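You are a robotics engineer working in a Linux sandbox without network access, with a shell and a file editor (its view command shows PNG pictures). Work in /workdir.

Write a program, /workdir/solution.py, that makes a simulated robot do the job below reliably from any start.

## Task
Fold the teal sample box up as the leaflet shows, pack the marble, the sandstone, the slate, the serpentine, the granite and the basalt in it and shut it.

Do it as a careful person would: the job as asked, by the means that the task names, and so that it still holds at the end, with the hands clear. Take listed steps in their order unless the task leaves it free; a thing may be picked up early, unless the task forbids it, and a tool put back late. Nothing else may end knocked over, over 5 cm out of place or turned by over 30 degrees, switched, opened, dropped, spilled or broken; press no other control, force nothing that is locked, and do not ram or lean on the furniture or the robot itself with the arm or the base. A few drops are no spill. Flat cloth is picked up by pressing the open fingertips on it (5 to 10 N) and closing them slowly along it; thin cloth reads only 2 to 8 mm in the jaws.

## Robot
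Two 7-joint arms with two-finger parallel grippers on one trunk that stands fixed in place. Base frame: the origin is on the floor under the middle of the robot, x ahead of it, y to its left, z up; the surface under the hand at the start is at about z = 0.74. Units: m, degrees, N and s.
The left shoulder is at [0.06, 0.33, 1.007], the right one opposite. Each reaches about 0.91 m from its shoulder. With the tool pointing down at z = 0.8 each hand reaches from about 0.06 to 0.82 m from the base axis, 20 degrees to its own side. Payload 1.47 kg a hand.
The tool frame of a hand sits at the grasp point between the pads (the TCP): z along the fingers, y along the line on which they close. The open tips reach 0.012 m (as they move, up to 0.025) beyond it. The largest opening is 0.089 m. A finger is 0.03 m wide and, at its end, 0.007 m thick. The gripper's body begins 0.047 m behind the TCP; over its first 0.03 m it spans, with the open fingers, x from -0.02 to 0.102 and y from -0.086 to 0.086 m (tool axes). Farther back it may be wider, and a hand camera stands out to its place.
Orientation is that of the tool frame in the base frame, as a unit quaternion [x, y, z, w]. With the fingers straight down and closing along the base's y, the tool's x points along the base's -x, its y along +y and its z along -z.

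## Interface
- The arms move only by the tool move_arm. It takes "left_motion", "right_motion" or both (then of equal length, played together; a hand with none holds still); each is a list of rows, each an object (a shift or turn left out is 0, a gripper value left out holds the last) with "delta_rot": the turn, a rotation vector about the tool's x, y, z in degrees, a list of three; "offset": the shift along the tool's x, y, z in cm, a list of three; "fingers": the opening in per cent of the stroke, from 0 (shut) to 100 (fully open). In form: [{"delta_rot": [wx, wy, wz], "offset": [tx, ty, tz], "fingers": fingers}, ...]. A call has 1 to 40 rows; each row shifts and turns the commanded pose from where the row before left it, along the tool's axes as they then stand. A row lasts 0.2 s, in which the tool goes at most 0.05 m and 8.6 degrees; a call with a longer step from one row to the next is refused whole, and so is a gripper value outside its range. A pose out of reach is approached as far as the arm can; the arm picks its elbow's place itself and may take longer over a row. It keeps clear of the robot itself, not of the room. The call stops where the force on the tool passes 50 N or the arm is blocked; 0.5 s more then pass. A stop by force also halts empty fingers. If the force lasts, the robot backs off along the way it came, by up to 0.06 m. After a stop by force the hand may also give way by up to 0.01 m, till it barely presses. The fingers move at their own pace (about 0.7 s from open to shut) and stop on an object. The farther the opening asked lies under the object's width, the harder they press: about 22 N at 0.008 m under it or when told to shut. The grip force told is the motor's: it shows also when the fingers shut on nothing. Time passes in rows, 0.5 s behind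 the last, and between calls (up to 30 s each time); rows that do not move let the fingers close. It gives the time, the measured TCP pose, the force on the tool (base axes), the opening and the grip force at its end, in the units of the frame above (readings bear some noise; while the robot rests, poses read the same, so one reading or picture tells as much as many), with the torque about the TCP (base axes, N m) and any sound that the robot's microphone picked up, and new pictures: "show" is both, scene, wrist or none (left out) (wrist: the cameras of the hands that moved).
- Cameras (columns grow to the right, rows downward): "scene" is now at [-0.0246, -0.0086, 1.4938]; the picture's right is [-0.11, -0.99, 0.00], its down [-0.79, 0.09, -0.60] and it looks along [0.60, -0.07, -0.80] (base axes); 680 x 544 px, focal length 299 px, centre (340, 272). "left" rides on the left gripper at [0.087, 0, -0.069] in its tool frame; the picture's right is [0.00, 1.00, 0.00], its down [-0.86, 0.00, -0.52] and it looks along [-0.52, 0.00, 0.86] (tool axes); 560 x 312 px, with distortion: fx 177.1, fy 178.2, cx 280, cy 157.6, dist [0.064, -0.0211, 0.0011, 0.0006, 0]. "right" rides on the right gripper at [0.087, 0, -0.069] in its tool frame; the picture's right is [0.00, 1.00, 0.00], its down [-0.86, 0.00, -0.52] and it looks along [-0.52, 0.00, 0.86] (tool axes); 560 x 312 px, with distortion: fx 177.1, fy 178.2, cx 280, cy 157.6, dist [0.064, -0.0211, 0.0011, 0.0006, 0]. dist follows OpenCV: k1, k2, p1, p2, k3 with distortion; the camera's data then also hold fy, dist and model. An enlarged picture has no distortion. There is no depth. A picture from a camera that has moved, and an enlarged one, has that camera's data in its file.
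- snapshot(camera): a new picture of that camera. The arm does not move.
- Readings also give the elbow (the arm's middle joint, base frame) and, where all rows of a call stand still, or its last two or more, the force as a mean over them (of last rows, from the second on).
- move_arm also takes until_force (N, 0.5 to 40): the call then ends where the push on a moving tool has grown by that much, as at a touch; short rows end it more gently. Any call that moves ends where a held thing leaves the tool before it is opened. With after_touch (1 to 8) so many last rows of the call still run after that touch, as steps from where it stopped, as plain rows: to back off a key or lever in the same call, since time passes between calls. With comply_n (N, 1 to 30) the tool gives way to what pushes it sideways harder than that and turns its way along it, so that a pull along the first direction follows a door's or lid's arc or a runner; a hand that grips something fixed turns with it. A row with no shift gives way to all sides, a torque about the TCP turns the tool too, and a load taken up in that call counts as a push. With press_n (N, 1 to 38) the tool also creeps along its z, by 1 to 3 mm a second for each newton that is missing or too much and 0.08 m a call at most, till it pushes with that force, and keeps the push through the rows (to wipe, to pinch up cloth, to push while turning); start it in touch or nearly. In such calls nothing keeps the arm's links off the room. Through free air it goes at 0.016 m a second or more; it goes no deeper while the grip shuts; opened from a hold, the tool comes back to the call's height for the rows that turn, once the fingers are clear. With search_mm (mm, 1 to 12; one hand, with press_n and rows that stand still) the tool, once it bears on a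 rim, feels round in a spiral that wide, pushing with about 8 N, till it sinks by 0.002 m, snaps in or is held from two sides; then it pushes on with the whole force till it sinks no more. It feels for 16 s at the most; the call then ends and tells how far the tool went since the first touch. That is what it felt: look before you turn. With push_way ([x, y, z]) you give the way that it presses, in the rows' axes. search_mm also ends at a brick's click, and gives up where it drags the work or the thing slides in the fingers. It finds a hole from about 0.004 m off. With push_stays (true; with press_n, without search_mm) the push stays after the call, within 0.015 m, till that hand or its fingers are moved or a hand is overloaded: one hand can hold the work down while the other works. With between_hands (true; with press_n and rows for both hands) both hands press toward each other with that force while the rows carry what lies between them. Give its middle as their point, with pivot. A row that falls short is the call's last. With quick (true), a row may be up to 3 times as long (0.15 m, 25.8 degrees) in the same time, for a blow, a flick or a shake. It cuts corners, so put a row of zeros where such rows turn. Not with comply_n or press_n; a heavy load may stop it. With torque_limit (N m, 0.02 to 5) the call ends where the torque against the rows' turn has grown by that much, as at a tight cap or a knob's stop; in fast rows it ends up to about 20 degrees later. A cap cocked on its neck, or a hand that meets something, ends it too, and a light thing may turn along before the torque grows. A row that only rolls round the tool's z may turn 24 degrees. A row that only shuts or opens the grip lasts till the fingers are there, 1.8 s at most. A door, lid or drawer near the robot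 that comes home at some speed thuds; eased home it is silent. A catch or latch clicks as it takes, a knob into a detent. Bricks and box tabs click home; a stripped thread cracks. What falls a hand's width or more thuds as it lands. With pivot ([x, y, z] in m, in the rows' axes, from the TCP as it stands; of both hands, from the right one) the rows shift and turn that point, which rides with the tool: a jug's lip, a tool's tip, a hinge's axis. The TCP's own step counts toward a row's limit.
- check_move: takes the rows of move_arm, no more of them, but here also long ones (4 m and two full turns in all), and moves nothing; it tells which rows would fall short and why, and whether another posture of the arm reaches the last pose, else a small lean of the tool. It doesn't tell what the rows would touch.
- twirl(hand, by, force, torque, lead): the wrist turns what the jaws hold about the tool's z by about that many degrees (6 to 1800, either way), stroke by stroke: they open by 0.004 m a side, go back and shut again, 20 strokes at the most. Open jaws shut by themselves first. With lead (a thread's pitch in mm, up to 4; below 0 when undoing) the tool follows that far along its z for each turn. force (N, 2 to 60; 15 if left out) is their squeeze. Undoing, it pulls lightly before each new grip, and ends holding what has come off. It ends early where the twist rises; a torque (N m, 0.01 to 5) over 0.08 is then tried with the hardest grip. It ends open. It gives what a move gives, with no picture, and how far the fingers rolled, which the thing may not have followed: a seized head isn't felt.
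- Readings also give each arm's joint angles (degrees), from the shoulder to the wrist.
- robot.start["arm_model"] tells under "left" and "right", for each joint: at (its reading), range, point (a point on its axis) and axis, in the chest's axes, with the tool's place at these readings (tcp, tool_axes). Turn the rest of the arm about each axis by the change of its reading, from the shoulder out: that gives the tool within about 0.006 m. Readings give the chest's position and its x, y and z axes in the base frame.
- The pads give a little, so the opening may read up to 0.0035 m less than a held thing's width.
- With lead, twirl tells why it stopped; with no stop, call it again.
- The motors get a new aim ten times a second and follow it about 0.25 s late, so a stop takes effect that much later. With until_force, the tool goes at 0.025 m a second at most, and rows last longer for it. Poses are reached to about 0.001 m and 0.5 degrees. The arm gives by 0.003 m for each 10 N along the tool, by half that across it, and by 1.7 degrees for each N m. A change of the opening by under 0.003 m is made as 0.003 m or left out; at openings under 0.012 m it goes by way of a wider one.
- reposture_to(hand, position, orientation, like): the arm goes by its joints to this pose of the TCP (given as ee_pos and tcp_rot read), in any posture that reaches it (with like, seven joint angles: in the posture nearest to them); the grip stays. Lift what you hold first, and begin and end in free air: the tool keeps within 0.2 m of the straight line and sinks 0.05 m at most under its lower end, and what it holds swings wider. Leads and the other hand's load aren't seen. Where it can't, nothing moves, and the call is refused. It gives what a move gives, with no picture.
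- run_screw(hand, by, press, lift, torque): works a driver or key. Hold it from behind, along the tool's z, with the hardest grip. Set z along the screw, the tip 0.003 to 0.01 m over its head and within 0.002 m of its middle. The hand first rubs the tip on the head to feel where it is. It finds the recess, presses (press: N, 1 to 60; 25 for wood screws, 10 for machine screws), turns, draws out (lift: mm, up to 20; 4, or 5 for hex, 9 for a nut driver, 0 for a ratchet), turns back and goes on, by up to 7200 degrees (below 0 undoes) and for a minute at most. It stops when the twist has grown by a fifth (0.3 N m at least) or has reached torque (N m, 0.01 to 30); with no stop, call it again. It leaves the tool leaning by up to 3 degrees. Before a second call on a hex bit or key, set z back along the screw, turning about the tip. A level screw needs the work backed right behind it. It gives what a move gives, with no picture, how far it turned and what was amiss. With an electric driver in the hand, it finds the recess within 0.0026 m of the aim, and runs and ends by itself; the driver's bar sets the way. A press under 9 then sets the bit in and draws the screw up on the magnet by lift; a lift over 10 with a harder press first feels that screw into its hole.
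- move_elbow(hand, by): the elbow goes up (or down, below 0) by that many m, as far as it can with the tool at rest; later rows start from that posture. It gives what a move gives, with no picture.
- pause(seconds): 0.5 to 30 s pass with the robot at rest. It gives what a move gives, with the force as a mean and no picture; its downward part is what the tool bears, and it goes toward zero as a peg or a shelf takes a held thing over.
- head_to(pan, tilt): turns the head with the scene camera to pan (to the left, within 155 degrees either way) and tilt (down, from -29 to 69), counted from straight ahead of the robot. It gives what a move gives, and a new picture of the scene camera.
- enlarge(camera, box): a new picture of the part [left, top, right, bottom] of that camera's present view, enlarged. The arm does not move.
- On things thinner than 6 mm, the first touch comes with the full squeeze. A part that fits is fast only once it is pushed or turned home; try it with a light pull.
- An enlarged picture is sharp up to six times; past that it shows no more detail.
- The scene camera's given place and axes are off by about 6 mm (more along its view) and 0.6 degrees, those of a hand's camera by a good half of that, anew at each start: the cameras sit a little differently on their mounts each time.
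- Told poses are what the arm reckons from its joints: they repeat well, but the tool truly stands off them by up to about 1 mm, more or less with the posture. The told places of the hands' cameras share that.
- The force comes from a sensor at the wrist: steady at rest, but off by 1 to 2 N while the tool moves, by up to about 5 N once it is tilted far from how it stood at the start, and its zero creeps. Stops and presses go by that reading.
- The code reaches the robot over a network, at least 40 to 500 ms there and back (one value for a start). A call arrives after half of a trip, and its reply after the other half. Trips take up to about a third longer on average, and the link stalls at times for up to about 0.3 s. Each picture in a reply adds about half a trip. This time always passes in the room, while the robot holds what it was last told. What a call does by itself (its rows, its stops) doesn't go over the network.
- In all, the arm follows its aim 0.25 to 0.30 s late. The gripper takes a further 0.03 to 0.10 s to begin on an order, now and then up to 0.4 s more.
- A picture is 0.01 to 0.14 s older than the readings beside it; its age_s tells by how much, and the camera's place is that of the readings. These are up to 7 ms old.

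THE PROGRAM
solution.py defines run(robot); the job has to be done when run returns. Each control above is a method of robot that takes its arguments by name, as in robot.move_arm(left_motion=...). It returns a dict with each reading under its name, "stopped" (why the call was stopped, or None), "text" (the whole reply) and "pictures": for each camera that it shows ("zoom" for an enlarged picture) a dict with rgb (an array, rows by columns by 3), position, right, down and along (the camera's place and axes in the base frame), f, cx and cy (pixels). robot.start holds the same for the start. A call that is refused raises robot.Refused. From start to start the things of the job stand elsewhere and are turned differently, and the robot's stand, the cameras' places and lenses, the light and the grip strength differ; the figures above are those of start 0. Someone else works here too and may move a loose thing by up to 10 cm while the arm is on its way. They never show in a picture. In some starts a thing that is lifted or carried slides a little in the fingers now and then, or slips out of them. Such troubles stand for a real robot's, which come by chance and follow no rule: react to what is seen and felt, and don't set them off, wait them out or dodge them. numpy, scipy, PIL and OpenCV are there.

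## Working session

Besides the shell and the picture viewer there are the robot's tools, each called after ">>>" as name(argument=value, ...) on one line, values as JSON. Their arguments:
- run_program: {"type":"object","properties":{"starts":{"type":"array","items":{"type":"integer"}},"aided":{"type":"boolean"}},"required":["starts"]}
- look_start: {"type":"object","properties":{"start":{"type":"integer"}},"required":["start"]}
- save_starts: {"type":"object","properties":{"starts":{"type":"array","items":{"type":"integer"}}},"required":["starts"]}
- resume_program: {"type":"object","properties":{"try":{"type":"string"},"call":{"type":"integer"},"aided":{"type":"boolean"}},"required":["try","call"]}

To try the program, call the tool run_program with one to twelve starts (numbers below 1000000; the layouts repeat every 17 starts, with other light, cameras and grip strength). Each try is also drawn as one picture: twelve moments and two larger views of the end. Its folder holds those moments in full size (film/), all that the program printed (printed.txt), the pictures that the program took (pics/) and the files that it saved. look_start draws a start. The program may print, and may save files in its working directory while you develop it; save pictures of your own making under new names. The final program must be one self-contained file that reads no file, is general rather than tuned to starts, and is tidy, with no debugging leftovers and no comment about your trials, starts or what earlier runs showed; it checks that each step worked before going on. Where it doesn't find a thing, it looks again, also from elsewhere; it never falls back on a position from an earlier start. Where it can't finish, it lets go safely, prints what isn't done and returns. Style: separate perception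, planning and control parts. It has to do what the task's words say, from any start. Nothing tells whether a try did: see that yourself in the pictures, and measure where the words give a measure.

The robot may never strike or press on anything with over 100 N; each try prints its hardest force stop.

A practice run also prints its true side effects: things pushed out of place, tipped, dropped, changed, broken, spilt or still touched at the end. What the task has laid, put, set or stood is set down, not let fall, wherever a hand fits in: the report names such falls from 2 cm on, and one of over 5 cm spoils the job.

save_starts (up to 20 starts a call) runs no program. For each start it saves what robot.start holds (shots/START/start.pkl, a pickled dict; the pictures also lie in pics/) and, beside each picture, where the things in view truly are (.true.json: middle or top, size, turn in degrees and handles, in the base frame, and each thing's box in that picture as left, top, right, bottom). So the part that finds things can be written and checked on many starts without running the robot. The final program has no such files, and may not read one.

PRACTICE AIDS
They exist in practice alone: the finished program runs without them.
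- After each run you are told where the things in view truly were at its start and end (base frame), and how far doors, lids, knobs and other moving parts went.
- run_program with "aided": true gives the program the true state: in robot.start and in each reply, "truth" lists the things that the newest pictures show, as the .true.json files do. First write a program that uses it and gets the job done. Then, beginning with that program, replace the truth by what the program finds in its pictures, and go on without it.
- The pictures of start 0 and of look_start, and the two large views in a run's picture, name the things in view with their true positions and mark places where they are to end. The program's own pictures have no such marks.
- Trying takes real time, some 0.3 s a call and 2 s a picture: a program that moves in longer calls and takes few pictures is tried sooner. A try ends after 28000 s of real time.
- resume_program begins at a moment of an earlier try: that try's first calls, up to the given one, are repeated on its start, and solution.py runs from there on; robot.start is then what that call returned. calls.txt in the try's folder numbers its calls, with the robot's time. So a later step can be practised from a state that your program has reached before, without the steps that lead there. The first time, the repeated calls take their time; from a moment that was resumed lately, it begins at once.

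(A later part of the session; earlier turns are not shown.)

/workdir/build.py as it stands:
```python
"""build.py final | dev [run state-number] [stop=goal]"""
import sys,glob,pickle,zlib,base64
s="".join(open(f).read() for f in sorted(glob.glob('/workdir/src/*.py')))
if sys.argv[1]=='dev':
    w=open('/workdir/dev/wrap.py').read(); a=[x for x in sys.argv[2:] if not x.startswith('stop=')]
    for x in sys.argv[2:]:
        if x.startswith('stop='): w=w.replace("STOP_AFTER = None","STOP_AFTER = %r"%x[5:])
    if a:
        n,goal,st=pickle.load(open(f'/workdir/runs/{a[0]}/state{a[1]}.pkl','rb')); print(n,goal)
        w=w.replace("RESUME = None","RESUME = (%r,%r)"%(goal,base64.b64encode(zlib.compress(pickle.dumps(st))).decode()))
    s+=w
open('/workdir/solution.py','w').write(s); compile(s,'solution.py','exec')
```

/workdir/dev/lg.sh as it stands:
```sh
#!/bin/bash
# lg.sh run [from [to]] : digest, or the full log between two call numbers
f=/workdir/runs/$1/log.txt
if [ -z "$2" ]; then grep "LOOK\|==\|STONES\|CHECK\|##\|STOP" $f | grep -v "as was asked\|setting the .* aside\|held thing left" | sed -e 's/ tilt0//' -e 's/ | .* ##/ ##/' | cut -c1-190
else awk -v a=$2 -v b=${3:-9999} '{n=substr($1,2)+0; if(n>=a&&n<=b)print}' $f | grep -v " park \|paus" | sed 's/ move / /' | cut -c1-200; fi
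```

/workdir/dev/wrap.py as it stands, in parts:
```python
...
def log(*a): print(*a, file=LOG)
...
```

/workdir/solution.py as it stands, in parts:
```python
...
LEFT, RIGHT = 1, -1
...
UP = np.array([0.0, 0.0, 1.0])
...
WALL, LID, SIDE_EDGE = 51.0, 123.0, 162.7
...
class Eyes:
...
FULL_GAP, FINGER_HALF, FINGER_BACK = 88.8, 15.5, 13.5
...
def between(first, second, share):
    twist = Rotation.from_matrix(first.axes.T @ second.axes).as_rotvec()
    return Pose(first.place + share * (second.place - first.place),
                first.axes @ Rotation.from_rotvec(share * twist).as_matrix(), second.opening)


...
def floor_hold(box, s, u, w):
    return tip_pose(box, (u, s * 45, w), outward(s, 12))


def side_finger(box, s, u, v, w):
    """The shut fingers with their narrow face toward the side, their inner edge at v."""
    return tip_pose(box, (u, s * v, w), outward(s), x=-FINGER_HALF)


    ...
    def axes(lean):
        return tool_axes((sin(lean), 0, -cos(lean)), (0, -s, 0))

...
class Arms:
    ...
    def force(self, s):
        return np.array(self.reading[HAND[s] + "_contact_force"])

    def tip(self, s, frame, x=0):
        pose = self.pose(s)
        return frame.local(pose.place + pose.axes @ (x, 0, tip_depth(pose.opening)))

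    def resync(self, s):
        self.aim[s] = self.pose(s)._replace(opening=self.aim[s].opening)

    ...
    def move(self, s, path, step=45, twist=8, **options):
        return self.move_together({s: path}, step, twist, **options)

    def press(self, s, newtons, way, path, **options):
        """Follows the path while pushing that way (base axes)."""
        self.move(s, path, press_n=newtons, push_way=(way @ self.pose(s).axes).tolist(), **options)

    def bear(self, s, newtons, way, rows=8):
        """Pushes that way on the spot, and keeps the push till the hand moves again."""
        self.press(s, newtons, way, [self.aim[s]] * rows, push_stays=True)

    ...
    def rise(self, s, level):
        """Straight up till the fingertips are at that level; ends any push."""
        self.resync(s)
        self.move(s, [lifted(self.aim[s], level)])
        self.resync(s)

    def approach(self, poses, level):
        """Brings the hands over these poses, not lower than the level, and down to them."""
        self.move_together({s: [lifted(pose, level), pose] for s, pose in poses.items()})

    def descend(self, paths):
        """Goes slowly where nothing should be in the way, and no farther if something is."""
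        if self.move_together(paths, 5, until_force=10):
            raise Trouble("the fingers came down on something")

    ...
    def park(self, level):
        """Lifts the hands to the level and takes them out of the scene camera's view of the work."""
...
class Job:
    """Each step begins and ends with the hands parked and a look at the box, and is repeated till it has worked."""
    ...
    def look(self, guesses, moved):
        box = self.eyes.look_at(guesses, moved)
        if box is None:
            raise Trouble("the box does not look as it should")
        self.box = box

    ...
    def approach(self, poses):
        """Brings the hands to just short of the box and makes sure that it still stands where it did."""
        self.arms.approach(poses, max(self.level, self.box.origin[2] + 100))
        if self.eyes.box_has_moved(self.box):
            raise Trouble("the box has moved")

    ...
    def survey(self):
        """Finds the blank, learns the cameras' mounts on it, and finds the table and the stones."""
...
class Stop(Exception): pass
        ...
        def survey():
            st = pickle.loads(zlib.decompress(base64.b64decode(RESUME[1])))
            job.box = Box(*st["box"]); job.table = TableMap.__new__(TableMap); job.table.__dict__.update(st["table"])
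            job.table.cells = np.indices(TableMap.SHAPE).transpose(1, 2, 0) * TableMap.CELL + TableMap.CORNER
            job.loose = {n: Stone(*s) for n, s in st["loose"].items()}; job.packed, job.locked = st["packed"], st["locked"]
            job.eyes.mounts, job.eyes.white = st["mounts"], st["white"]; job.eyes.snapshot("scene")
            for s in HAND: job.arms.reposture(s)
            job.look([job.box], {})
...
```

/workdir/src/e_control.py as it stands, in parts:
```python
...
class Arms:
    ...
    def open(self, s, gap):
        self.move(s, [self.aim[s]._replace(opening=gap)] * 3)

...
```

View /workdir/runs/058_start24/film.png

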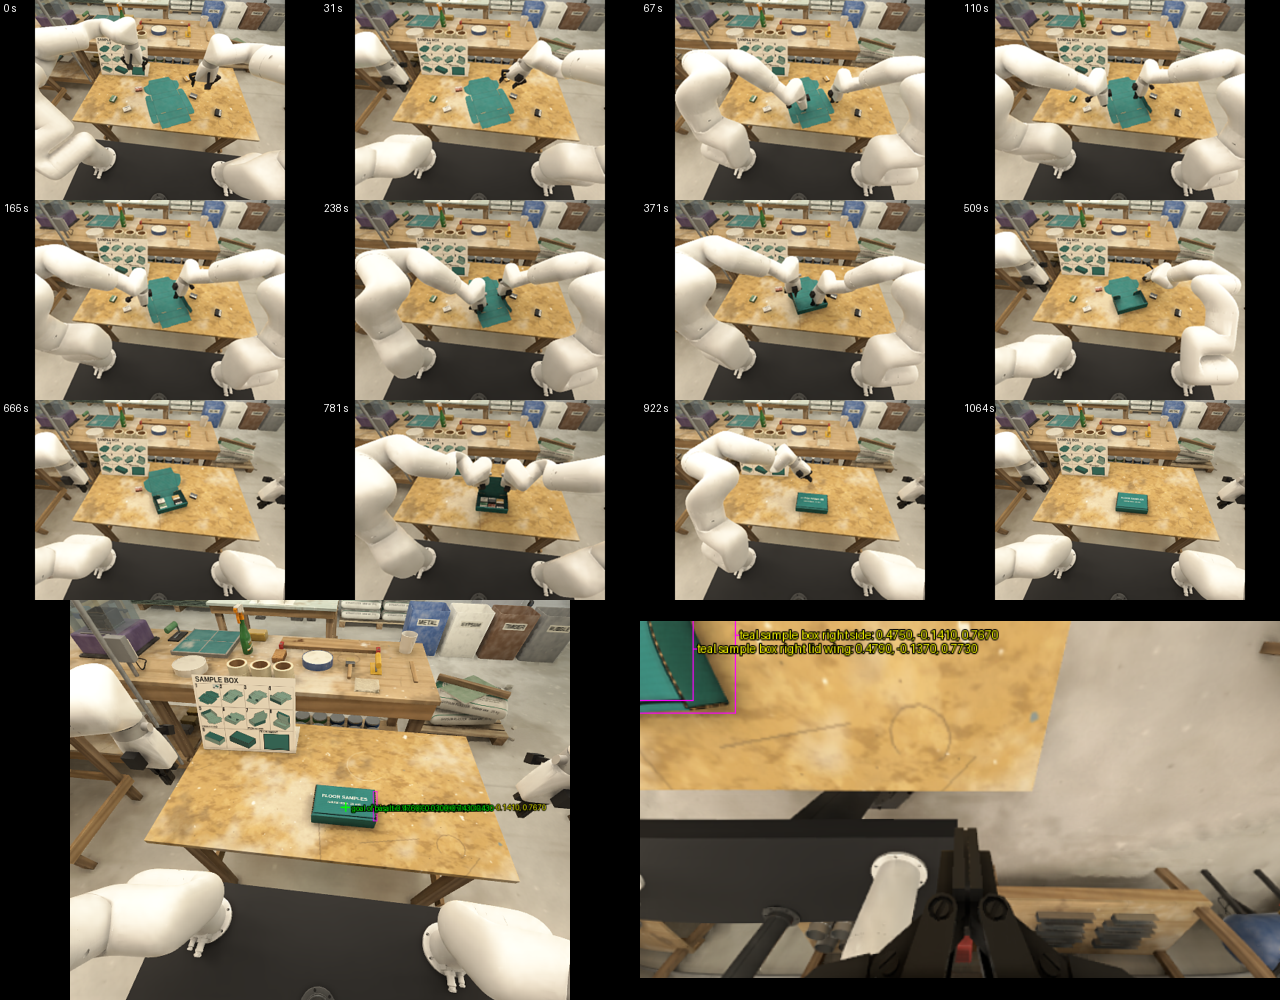

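```bash
cd /workdir && cat > dev/reads.py <<'E'
import sys,glob,re,collections
R=collections.defaultdict(list)
key={'right side':'rs','left side':'ls','left front ear':'lfe','right front ear':'rfe','front wall':'fw','left back ear':'lbe','right back ear':'rbe','back wall':'bw','left wing and the right wing':'lw','tuck flap':'tf'}
for d in sorted(glob.glob(f'/workdir/runs/{sys.argv[1]}*')):
    g=None
    for l in open(d+'/log.txt'):
        m=re.search(r'== folding the (.*) \(',l)
        if ' == ' in l: g=m and key[m.group(1)]
        elif ' LOOK ' in l and g:
            m=re.search(f' {g}=([-\\d/]+)',l); R[g].append(m.group(1) if m else '0'); g=None
for k,v in R.items(): print(k,*v)
E
python3 dev/reads.py 058; python3 dev/reads.py 056;  grep -h "lift_edge | [lr]16" runs/058*/log.txt | cut -d'|' -f2 | cut -c1-50 | paste - - -; grep -h "fold_side | [lr]1[2-4] .*g0.0$" runs/058*/log.txt | grep -v "| [lr].*| [lr]" | cut -d'|' -f2 | cut -c1-50 | paste - - -
```

```text
rs 85 85 86 85 85 85 0 85 85 16
ls 85 85 85 5 84 84 84 85 84
lfe 93 93 95 93 93 92 93 93 93
rfe 93 92 95 94 92 93 93 93 91
fw 13 24 25 21 26 25 21 25 15
lbe 94 94 94 93 93 94 94 95 94
rbe 94 94 96 94 96 94 96 94 95
bw 37 38 38 38 37 38 38 37 37
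lw 60 61 61 60 61 60 60 60 60
tf 66 66 61 66 66 67 66 67 67
rs 85 81/86 85 85 5 87 85 85 84 85 87
ls 85 85 85 87 84 87 84 85 93 84 85
lfe 92 93 92 94 93 36/34 93 92 94 93 95
rfe 34 93 36 93 35 98/94 92 34 94 94 93
fw 26 20 24 24 21 22 24 26 24 23 25
lbe 95 95 94/92 95 93 94 95 93/91 95 99 93
rbe 95 95/91 93 94/92 94 95 94/92 94 93 95 98
bw 37 38 37 38 37 39 37 31 39 38
lw 60 61 60 60 61 60 60 60
tf 67 67 65 66 66 66 65 66
 r16 [   0.2 -168.3   27.4] F[ -1.2 -10.    2.2] g	 l16 [ -0.3 168.6  26.4] F[-0.4  9.4  1.6] g0.0	 r16 [   0.3 -169.1   28.2] F[-1.2 -9.7  1.8] g0.0
 l16 [ -9.  169.8  26.3] F[-0.6 10.   1.5] g0.0	 r16 [   0.6 -167.7   26.2] F[-0.1 -9.8  1.6] g0.0	 l16 [ -0.3 170.1  28.4] F[-1.7  9.1  2.3] g0.0
 r16 [ -30.3 -152.3   28.3] F[ 0.3 -0.3  0.2] g0.0	 l16 [ -0.5 158.1  27.9] F[ 0.  -0.2 -0.1] g0.0	 l16 [ -0.1 166.6  26.1] F[-1.3  8.5  2.1] g0.0
 r16 [   0.6 -168.5   27.8] F[ -1.  -10.1   2.8] g	 l16 [ -0.2 168.8  26.4] F[-0.7 10.   1.8] g0.0	 r16 [  -0.2 -168.9   26.1] F[ 0.4 -9.2  1.1] g0.0
 l16 [-20.9 170.3  29.5] F[-2.   9.9  2. ] g0.0	 r16 [   0.3 -153.    28.3] F[ 0.4  0.1 -0.1] g0.0	 r16 [   1.6 -167.9   26. ] F[ -0.5 -11.8   2.5] g
 l16 [ -0.3 169.3  30.7] F[-1.   9.5  2.3] g0.0	 r16 [  -0.  -169.1   26.4] F[ -1.3 -10.7   2.3] g	 l16 [  0.1 168.4  27.6] F[-0.   9.7  1.4] g0.0
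 r16 [   0.6 -169.1   26. ] F[ 0.1 -9.2  1.2] g0.0	 l16 [  0.2 169.4  28.4] F[-0.4  9.6  1.9] g0.0	 r16 [   0.2 -150.4   28.4] F[ 0.1 -0.1 -0.4] g0.0
 r13 [  0.3 -93.3  25.7] F[-4.7 -9.1 12.6] g0.0	 l13 [-0.  94.5 23.7] F[-5.6  9.5 13.7] g0.0	 r13 [  0.2 -95.9  25.3] F[-6.7 -8.  11.7] g0.0
 l13 [-9.7 93.8 25.6] F[-5.1 10.7 12.7] g0.0	 r13 [ -0.1 -92.3  24.4] F[ -2.7 -12.7  12.3] g0.0	 l13 [ 0.1 96.7 25.3] F[-6.1  5.6 10.8] g0.0
 r13 [-30.  -95.8  25.8] F[-6.3 -7.1 11.8] g0.0	 l13 [-0.1 90.8 20.3] F[ 0.1 -0.   0.2] g0.0	 l13 [-0.2 93.3 23.4] F[-3.4 12.1 15.7] g0.0
 r13 [  0.2 -94.2  26. ] F[-5.3 -7.7 11.8] g0.0	 l13 [ 0.6 93.1 26.2] F[-4.8  6.9  9.9] g0.0	 r13 [ -0.2 -92.8  25. ] F[ -3.6 -10.3  11.7] g0.0
 l13 [-19.3  96.6  28. ] F[-5.6  5.7 10.3] g0.0	 r13 [  0.3 -89.8  19.6] F[ 0.3 -0.1  0.3] g0.0	 r13 [ -0.2 -91.6  23.9] F[ -4.8 -12.4  13.8] g0.0
 l13 [ 0.1 96.2 28.2] F[-4.7  5.2 10. ] g0.0	 r13 [  1.1 -94.2  25.1] F[-7.2 -9.1 11.6] g0.0	 l13 [ 0.7 93.3 25.8] F[-5.5  9.6 12.9] g0.0
 r13 [  0.  -93.2  25. ] F[ -3.2 -10.8  11.8] g0.0	 l13 [ 0.2 95.6 27.1] F[-4.9  5.7 10.6] g0.0	 r13 [  0.1 -90.   19.5] F[ 0.1 -0.  -0.1] g0.0
 r13 [  0.3 -90.6  17.1] F[ 0.1  0.2 -0.1] g0.0	 r13 [  0.2 -89.4  16. ] F[ 0.2  0.2 -0.2] g0.0	
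```

```bash
cd /workdir && python3 build.py dev && cat >> solution.py <<'E'
def do(self):
    self.survey(); arms, box = self.arms, self.box
    for s in (RIGHT, LEFT):
        u=0; res=[]
        self.approach({-s: floor_hold(box, -s, u, 60), s: side_finger(box, s, u, SIDE_EDGE + 5, 60)})
        arms.descend({-s: [floor_hold(box, -s, u, 9)], s: [side_finger(box, s, u, SIDE_EDGE + 5, 9)]})
        arms.bear(-s, 26, -UP)
        relieved = arms.aim[-s]._replace(place=arms.aim[-s].place + arms.force(-s) * (0.5, 0.5, 0))
        arms.press(-s, 26, -UP, [between(arms.aim[-s], relieved, min(1, k / 5)) for k in range(1, 8)], push_stays=True)
        inward = -s * box.axes[:, 1]
        for rep in range(3):
          for N,H in ((8,0),(11,0),(15,0),(11,1),(15,1)):
            arms.move(s, [side_finger(box, s, u, SIDE_EDGE + 5, 4)], 4)
            arms.move(s, [side_finger(box, s, u, SIDE_EDGE + 5, -5)], 2, until_force=3)
            table = arms.tip(s, box)[2]
            arms.move(s, [side_finger(box, s, u, SIDE_EDGE + 2, table - 0.3)], 2)
            arms.bear(s, N, inward, 7)
            edge = s * arms.tip(s, box, -FINGER_HALF)[1]; f0=arms.force(s)@box.axes
            arms.aim[s] = side_finger(box, s, u, edge, table)
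            hs=[0.7, 1.4, 2.1, 2.8, 3.6, 4.6, 6, 8, 9] if H==0 else [2.5,5,7.5,9]
            arms.press(s, N, inward, [side_finger(box, s, u, edge - 50 + np.sqrt(2500 - w * w), table + w) for w in hs])
            f=arms.force(s)@box.axes; t=arms.tip(s, box, -FINGER_HALF)
            res.append((N,H,f"{'ok' if s*f[1]>4 else 'SLIP'}({f0[2]:.0f},{f[2]:.1f},{t[2]-table:.1f},{s*t[1]-edge:.1f})"))
            arms.aim[s] = arms.aim[s]._replace(place=arms.aim[s].place + 4 * inward)
            arms.move(s, [side_finger(box, s, u, edge + 8, 12)], 5); arms.resync(s)
            arms.move(s, [side_finger(box, s, u, edge - 20, 16),side_finger(box, s, u, edge - 20, table+1),side_finger(box, s, u, edge - 20, 10),side_finger(box, s, u, edge +5, 10)], 15)
        for k in sorted(set(r[:2] for r in res)): log("R",s,k,*[r[2] for r in res if r[:2]==k])
        arms.rise(s, 840); arms.rise(-s, 840); arms.park(900); self.look([self.box],{}); box=self.box
    raise Stop
Job.do=do
E
```

```text
(no output)
```

>>> run_program(starts=[33,29,24], aided=true)

```text
start 33: the program ran to its end; ended at 449 s after 267 calls; force stops 0; side effects: none; picture: runs/059_start33/film.png
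truly, at the start (base frame, m): teal sample box middle [0.442, -0.01, 0.741], turned -90.0 degrees; marble middle [0.394, 0.269, 0.75], turned 0.0 degrees; teal sample box inside top [0.444, -0.01, 0.743], turned -90.0 degrees; sandstone middle [0.713, -0.221, 0.75], turned -168.0 degrees; slate middle [0.626, -0.343, 0.75], turned -116.0 degrees; serpentine middle [0.66, 0.198, 0.75], turned -76.0 degrees; granite middle [0.51, 0.231, 0.75], turned -142.0 degrees; basalt middle [0.519, -0.364, 0.75], turned -151.0 degrees; teal sample box left side middle [0.441, 0.127, 0.741], turned to 0.0 degrees (shut 90.0, open 0.0); teal sample box left front ear middle [0.349, 0.126, 0.741], turned to -0.0 degrees (shut 90.0, open 0.0); teal sample box left back ear middle [0.533, 0.127, 0.741], turned to 0.0 degrees (shut 90.0, open 0.0); teal sample box right side middle [0.443, -0.147, 0.741], turned to 0.0 degrees (shut 90.0, open 0.0); teal sample box right front ear middle [0.35, -0.148, 0.741], turned to -0.0 degrees (shut 90.0, open 0.0); teal sample box front wall middle [0.35, -0.011, 0.741], turned to -0.0 degrees (shut 90.0, open 0.0); teal sample box left lid wing middle [0.624, 0.117, 0.741], turned to 0.0 degrees (shut 90.0, open 0.0); teal sample box back wall middle [0.534, -0.01, 0.741], turned to -0.0 degrees (shut 90.0, open 0.0)
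truly, at the end (base frame, m): teal sample box middle [0.444, -0.01, 0.741], turned -90.0 degrees; marble middle [0.394, 0.269, 0.75], turned 0.0 degrees; teal sample box inside top [0.445, -0.01, 0.743], turned -90.0 degrees; sandstone middle [0.713, -0.221, 0.75], turned -168.0 degrees; slate middle [0.626, -0.343, 0.75], turned -116.0 degrees; serpentine middle [0.66, 0.198, 0.75], turned -76.0 degrees; granite middle [0.51, 0.231, 0.75], turned -142.0 degrees; basalt middle [0.519, -0.364, 0.75], turned -151.0 degrees; teal sample box right front ear middle [0.351, -0.148, 0.742], turned to 0.1 degrees (shut 90.0, open 0.0); teal sample box right side middle [0.444, -0.147, 0.742], turned to 0.1 degrees (shut 90.0, open 0.0); teal sample box left front ear middle [0.351, 0.127, 0.742], turned to 0.1 degrees (shut 90.0, open 0.0); teal sample box left side middle [0.443, 0.127, 0.742], turned to 0.0 degrees (shut 90.0, open 0.0); teal sample box right back ear middle [0.536, -0.147, 0.742], turned to 0.3 degrees (shut 90.0, open 0.0)
truly, parts that move: teal sample box left side turns from 90 (shut) to 0 (open) degrees: 0 at the start, 0 to 8.1 on the way, 0 at the end; teal sample box left front ear turns from 90 (shut) to 0 (open) degrees: -0 at the start, -0 to 0.1 on the way, 0.1 at the end; teal sample box left back ear turns from 90 (shut) to 0 (open) degrees: 0 at the start, 0 to 0.2 on the way, 0.2 at the end; teal sample box right side turns from 90 (shut) to 0 (open) degrees: 0 at the start, 0 to 8.4 on the way, 0.1 at the end; teal sample box right front ear turns from 90 (shut) to 0 (open) degrees: -0 at the start, -0 to 0.1 on the way, 0.1 at the end; teal sample box front wall turns from 90 (shut) to 0 (open) degrees: -0 at the start, -0 to -0 on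 the way, 0 at the end; teal sample box left lid wing turns from 90 (shut) to 0 (open) degrees: 0 at the start, 0 to 0 on the way, 0 at the end; teal sample box back wall turns from 90 (shut) to 0 (open) degrees: -0 at the start, -0 to 0.1 on the way, 0 at the end
stopped [267] LOOK (443.1,-9.7,740.4,0.2) sup0.98 err[-0.9  0.3] 0.2 tilt0

start 29: the program ran to its end; ended at 457 s after 267 calls; force stops 0; side effects: none; picture: runs/059_start29/film.png
truly, at the start (base frame, m): teal sample box middle [0.587, 0.066, 0.741], turned -115.0 degrees; marble middle [0.441, 0.395, 0.75], turned -144.0 degrees; teal sample box inside top [0.589, 0.066, 0.743], turned -115.0 degrees; sandstone middle [0.627, -0.171, 0.75], turned 90.0 degrees; slate middle [0.746, -0.181, 0.75], turned 57.0 degrees; serpentine middle [0.668, 0.344, 0.75], turned 31.0 degrees; granite middle [0.557, 0.351, 0.75], turned 158.0 degrees; basalt middle [0.516, -0.247, 0.75], turned 128.0 degrees; teal sample box right side middle [0.529, -0.058, 0.741], turned to 0.0 degrees (shut 90.0, open 0.0); teal sample box right back ear middle [0.612, -0.097, 0.741], turned to 0.0 degrees (shut 90.0, open 0.0); teal sample box right front ear middle [0.445, -0.018, 0.741], turned to -0.0 degrees (shut 90.0, open 0.0); teal sample box right lid wing middle [0.698, -0.125, 0.741], turned to 0.0 degrees (shut 90.0, open 0.0); teal sample box back wall middle [0.671, 0.027, 0.741], turned to -0.0 degrees (shut 90.0, open 0.0); teal sample box front wall middle [0.504, 0.106, 0.741], turned to -0.0 degrees (shut 90.0, open 0.0); teal sample box inner wall middle [0.452, 0.13, 0.741], turned to -0.0 degrees (shut 90.0, open 0.0); teal sample box wall top middle [0.478, 0.118, 0.741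], turned to -0.0 degrees (shut 90.0, open 0.0)
truly, at the end (base frame, m): teal sample box middle [0.589, 0.068, 0.742], turned -113.0 degrees; marble middle [0.441, 0.395, 0.75], turned -144.0 degrees; teal sample box inside top [0.59, 0.067, 0.743], turned -113.0 degrees; sandstone middle [0.627, -0.171, 0.75], turned 90.0 degrees; slate middle [0.746, -0.181, 0.75], turned 57.0 degrees; serpentine middle [0.668, 0.344, 0.75], turned 31.0 degrees; granite middle [0.557, 0.351, 0.75], turned 158.0 degrees; basalt middle [0.516, -0.247, 0.75], turned 128.0 degrees; teal sample box left front ear middle [0.558, 0.23, 0.742], turned to 0.1 degrees (shut 90.0, open 0.0); teal sample box inner wall middle [0.451, 0.127, 0.742], turned to -0.0 degrees (shut 90.0, open 0.0)
truly, parts that move: teal sample box right side turns from 90 (shut) to 0 (open) degrees: 0 at the start, 0 to 5.9 on the way, 0.1 at the end; teal sample box right back ear turns from 90 (shut) to 0 (open) degrees: 0 at the start, 0 to 0.2 on the way, 0.2 at the end; teal sample box right front ear turns from 90 (shut) to 0 (open) degrees: -0 at the start, -0 to 0.1 on the way, 0.1 at the end; teal sample box right lid wing turns from 90 (shut) to 0 (open) degrees: 0 at the start, 0 to 0 on the way, -0 at the end; teal sample box back wall turns from 90 (shut) to 0 (open) degrees: -0 at the start, -0 to 0.1 on the way, 0 at the end; teal sample box front wall turns from 90 (shut) to 0 (open) degrees: -0 at the start, -0 to -0 on the way, 0 at the end; teal sample box inner wall turns from 90 (shut) to 0 (open) degrees: -0 at the start, -0 to -0 on the way, -0 at the end; teal sample box wall top turns from 90 (shut) to 0 (open) degrees: -0 at the start, -0 to -0 on the way, -0 at the end
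stopped [267] LOOK (588.0,68.8,739.3,-23.2) sup0.98 err[-1.   0.8] -0.2 tilt0

start 24: the program ran to its end; ended at 70 s after 39 calls; force stops 0; side effects: none; picture: runs/059_start24/film.png
truly, at the start (base frame, m): teal sample box middle [0.479, -0.009, 0.741], turned -67.0 degrees; marble middle [0.395, 0.29, 0.75], turned 121.0 degrees; teal sample box inside top [0.48, -0.008, 0.743], turned -67.0 degrees; sandstone middle [0.756, -0.144, 0.75], turned 30.0 degrees; slate middle [0.439, -0.364, 0.75], turned -16.0 degrees; serpentine middle [0.472, 0.42, 0.75], turned -9.0 degrees; granite middle [0.593, 0.247, 0.75], turned 106.0 degrees; basalt middle [0.572, -0.196, 0.75], turned -111.0 degrees; teal sample box right front ear middle [0.446, -0.171, 0.741], turned to -0.0 degrees (shut 90.0, open 0.0); teal sample box right side middle [0.531, -0.136, 0.741], turned to 0.0 degrees (shut 90.0, open 0.0); teal sample box left lid wing middle [0.598, 0.177, 0.741], turned to 0.0 degrees (shut 90.0, open 0.0); teal sample box left back ear middle [0.511, 0.153, 0.741], turned to 0.0 degrees (shut 90.0, open 0.0); teal sample box right back ear middle [0.616, -0.1, 0.741], turned to 0.0 degrees (shut 90.0, open 0.0); teal sample box front wall middle [0.393, -0.045, 0.741], turned to -0.0 degrees (shut 90.0, open 0.0); teal sample box wall top middle [0.367, -0.056, 0.741], turned to -0.0 degrees (shut 90.0, open 0.0); teal sample box inner wall middle [0.341, -0.067, 0.741], turned to -0.0 degrees (shut 90.0, open 0.0)
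truly, at the end (base frame, m): teal sample box middle [0.479, -0.009, 0.741], turned -67.0 degrees; marble middle [0.395, 0.29, 0.75], turned 121.0 degrees; teal sample box inside top [0.48, -0.008, 0.743], turned -67.0 degrees; sandstone middle [0.756, -0.144, 0.75], turned 30.0 degrees; slate middle [0.439, -0.364, 0.75], turned -16.0 degrees; serpentine middle [0.472, 0.42, 0.75], turned -9.0 degrees; granite middle [0.593, 0.247, 0.75], turned 106.0 degrees; basalt middle [0.573, -0.196, 0.75], turned -111.0 degrees; teal sample box right front ear middle [0.446, -0.171, 0.742], turned to 0.0 degrees (shut 90.0, open 0.0); teal sample box left back ear middle [0.511, 0.153, 0.742], turned to 0.0 degrees (shut 90.0, open 0.0); teal sample box left side middle [0.426, 0.118, 0.742], turned to 0.0 degrees (shut 90.0, open 0.0)
truly, parts that move: teal sample box right front ear turns from 90 (shut) to 0 (open) degrees: -0 at the start, -0 to -0 on the way, 0 at the end; teal sample box right side turns from 90 (shut) to 0 (open) degrees: 0 at the start, 0 to 0 on the way, 0 at the end; teal sample box left lid wing turns from 90 (shut) to 0 (open) degrees: 0 at the start, 0 to 0 on the way, 0 at the end; teal sample box left back ear turns from 90 (shut) to 0 (open) degrees: 0 at the start, 0 to 0 on the way, 0 at the end; teal sample box right back ear turns from 90 (shut) to 0 (open) degrees: 0 at the start, 0 to 0 on the way, 0 at the end; teal sample box front wall turns from 90 (shut) to 0 (open) degrees: -0 at the start, -0 to -0 on the way, 0 at the end; teal sample box wall top turns from 90 (shut) to 0 (open) degrees: -0 at the start, -0 to -0 on the way, -0 at the end; teal sample box inner wall turns from 90 (shut) to 0 (open) degrees: -0 at the start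, -0 to -0 on the way, -0 at the end
Not done: finding the box and the stones (the fingers came down on something). Not packed: marble, sandstone, slate, serpentine, granite, basalt. The box is not shut.
```

```bash
cd /workdir && grep -h "^R" runs/059*/log.txt
```

```text
R -1 (8, 0) ok(6,-1.0,4.9,-0.2) ok(7,-1.2,3.4,-0.1) ok(6,-1.0,4.8,-0.1)
R -1 (11, 0) ok(6,-0.8,4.8,-0.9) ok(6,-0.8,4.0,-0.4) ok(7,-0.8,3.3,-0.4)
R -1 (11, 1) ok(7,-0.9,4.6,-0.3) ok(5,-1.1,4.9,-0.1) ok(8,-1.1,4.6,-0.1)
R -1 (15, 0) ok(8,-0.5,3.7,-2.0) ok(8,-0.4,2.9,-0.5) ok(9,-0.1,3.0,-0.4)
R -1 (15, 1) ok(8,-0.5,3.9,-0.6) ok(9,-0.4,3.2,-0.7) ok(9,-0.3,3.1,-0.4)
R 1 (8, 0) ok(0,-1.4,7.7,-0.5) ok(-0,-0.9,8.4,-1.0) ok(-0,-1.8,7.6,-0.8)
R 1 (11, 0) ok(-0,-0.7,9.6,-1.0) ok(-0,-1.4,8.5,-0.8) ok(-1,-1.5,8.6,-0.6)
R 1 (11, 1) ok(-0,-1.3,8.6,-1.2) ok(0,-1.3,8.7,-0.9) ok(-0,-1.8,9.2,-0.8)
R 1 (15, 0) ok(-0,-0.6,9.0,-1.6) ok(-0,-0.9,8.9,-1.0) ok(-0,-0.9,9.2,-1.4)
R 1 (15, 1) ok(-0,-0.7,9.4,-1.1) ok(-0,-0.8,9.2,-1.1) ok(-1,-1.0,8.9,-0.9)
R -1 (8, 0) ok(2,-1.2,7.1,-0.4) ok(4,-1.4,6.8,-0.5) ok(4,-1.5,6.8,-0.5)
R -1 (11, 0) ok(5,-1.1,7.4,-1.0) ok(3,-0.8,6.9,-0.9) ok(5,-0.9,6.6,-0.7)
R -1 (11, 1) ok(4,-0.5,7.0,-0.4) ok(2,-1.0,6.7,-0.3) ok(5,-0.8,6.3,-0.4)
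R -1 (15, 0) ok(6,-0.4,6.7,-1.5) ok(5,-0.4,6.5,-1.0) ok(5,-0.4,6.0,-0.5)
R -1 (15, 1) ok(5,-0.6,7.4,-0.8) ok(4,0.0,6.0,-0.6) ok(6,-0.6,5.4,-0.7)
R 1 (8, 0) ok(5,-0.8,5.9,-0.2) ok(4,-1.3,6.8,-0.3) ok(1,-1.3,7.2,-0.7)
R 1 (11, 0) ok(5,-0.5,6.8,-0.7) ok(5,-0.8,6.4,-0.8) ok(4,-1.4,6.3,-0.4)
R 1 (11, 1) ok(5,-0.9,6.7,-0.7) ok(5,-1.0,6.7,-0.6) ok(5,-1.1,6.5,-0.4)
R 1 (15, 0) ok(5,-0.3,6.5,-1.4) ok(6,-0.7,6.0,-0.9) ok(5,-0.7,6.5,-1.0)
R 1 (15, 1) ok(7,-0.7,5.8,-0.6) ok(5,-0.6,6.5,-0.5) ok(6,-0.8,6.4,-0.8)
```

```bash
cd /workdir && sed -n 38,41p runs/058_start33/calls.txt | cut -c1-300; dev/lg.sh 058_start29 33 39 | cut -c1-120; dev/lg.sh 058_start24 58 64 | cut -c1-120;  dev/lg.sh 056_start15 31 37 | cut -c1-120; dev/lg.sh 058_start24 33 39 | cut -c1-120
```

```text
38 69.6 s move_arm
39 73.5 s move_arm
40 75.8 s move_arm
41 81.5 s move_arm
[33] bear | l8 [ 2.7 46.7  6.1] F[-8.7 -1.1 22.2] g0.0
[34] fold_side | l7 [ 2.7 46.7  6.1] F[-1.5 -0.3 21.6] g0.0
[35] fold_side | r2 [  -0.5 -183.5    5.7] F[ 0.3 -0.2 -0.1] g0.0
[36] fold_side | r5 [  -0.7 -183.6   -0.3] F[ 0.4 -0.3  0. ] g0.0 STOP stopped in row 5 (right hand): the force on the t
[37] lift_edge | r2 [   0.3 -180.5   -0.3] F[ 0.4 -1.4  2.1] g0.0
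[38] bear | r7 [  -0.1 -177.    -0.1] F[ -3.  -11.1   7.6] g0.0
[39] lift_edge | r16 [   0.3 -153.    28.3] F[ 0.4  0.1 -0.1] g0.0
[58] bear | r8 [  1.2 -44.8   4.9] F[-8.8 -0.2 21.3] g0.0
[59] fold_side | r7 [  1.3 -44.8   4.9] F[-4.   0.1 22.7] g0.0
[60] fold_side | l2 [ -0.9 183.1   4.5] F[ 0.  -0.2  0.2] g0.0
[61] fold_side | l5 [ -0.4 183.4  -0.3] F[-0.  -0.1  0.3] g0.0 STOP stopped in row 5 (left hand): the force on the tool 
[62] lift_edge | l2 [  0.  180.6  -0.2] F[-0.8  2.1  4.2] g0.0
[63] bear | l7 [ -0.1 177.8  -0.1] F[-2.  10.   7.2] g0.0
[64] lift_edge | l16 [ -0.5 158.1  27.9] F[ 0.  -0.2 -0.1] g0.0
[31] bear | l8 [ 2.9 45.4  7.2] F[-8.6 -0.5 21.2] g0.0
[32] fold_side | l7 [ 2.9 45.3  7.2] F[-1.9 -0.  22. ] g0.0
[33] fold_side | r2 [  -0.3 -182.9    4.2] F[-0.4  0.  -0.3] g0.0
[34] fold_side | r5 [  -0.8 -183.2    2.5] F[-0.   0.1  0.1] g0.0 STOP stopped in row 3 (right hand): the force on the t
[35] lift_edge | r2 [   0.8 -180.2    2.3] F[-1.  -1.5  2.7] g0.0
[36] bear | r7 [   0.7 -177.2    2.5] F[ -1.9 -11.2   5.3] g0.0
[37] lift_edge | r16 [   0.4 -159.8   31.2] F[ 0.  -0.1  0. ] g0.0
[33] bear | l8 [-29.3  43.8   4.9] F[-5.   7.7 22.2] g0.0
[34] fold_side | l7 [-29.3  43.8   5.1] F[-0.9  0.9 21.1] g0.0
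[35] fold_side | r2 [ -30.5 -183.2    5. ] F[-0.1  0.1  0.2] g0.0
[36] fold_side | r5 [ -30.  -183.2   -0.2] F[0.1 0.1 0.3] g0.0 STOP stopped in row 5 (right hand): the force on the tool
[37] lift_edge | r2 [ -30.5 -179.6   -0.1] F[-0.2  0.1  0. ] g0.0
[38] bear | r7 [ -30.1 -178.1   -0.3] F[ -0.9 -10.8   1.8] g0.0
[39] lift_edge | r16 [ -30.3 -152.3   28.3] F[ 0.3 -0.3  0.2] g0.0
```

```bash
cd /workdir && wc -l src/* build.py dev/wrap.py
```

```text
  152 src/a_geometry.py
  219 src/b_see.py
  301 src/c_see2.py
  468 src/d_plan.py
  166 src/e_control.py
  417 src/f_job.py
   12 build.py
   76 dev/wrap.py
 1811 total
```

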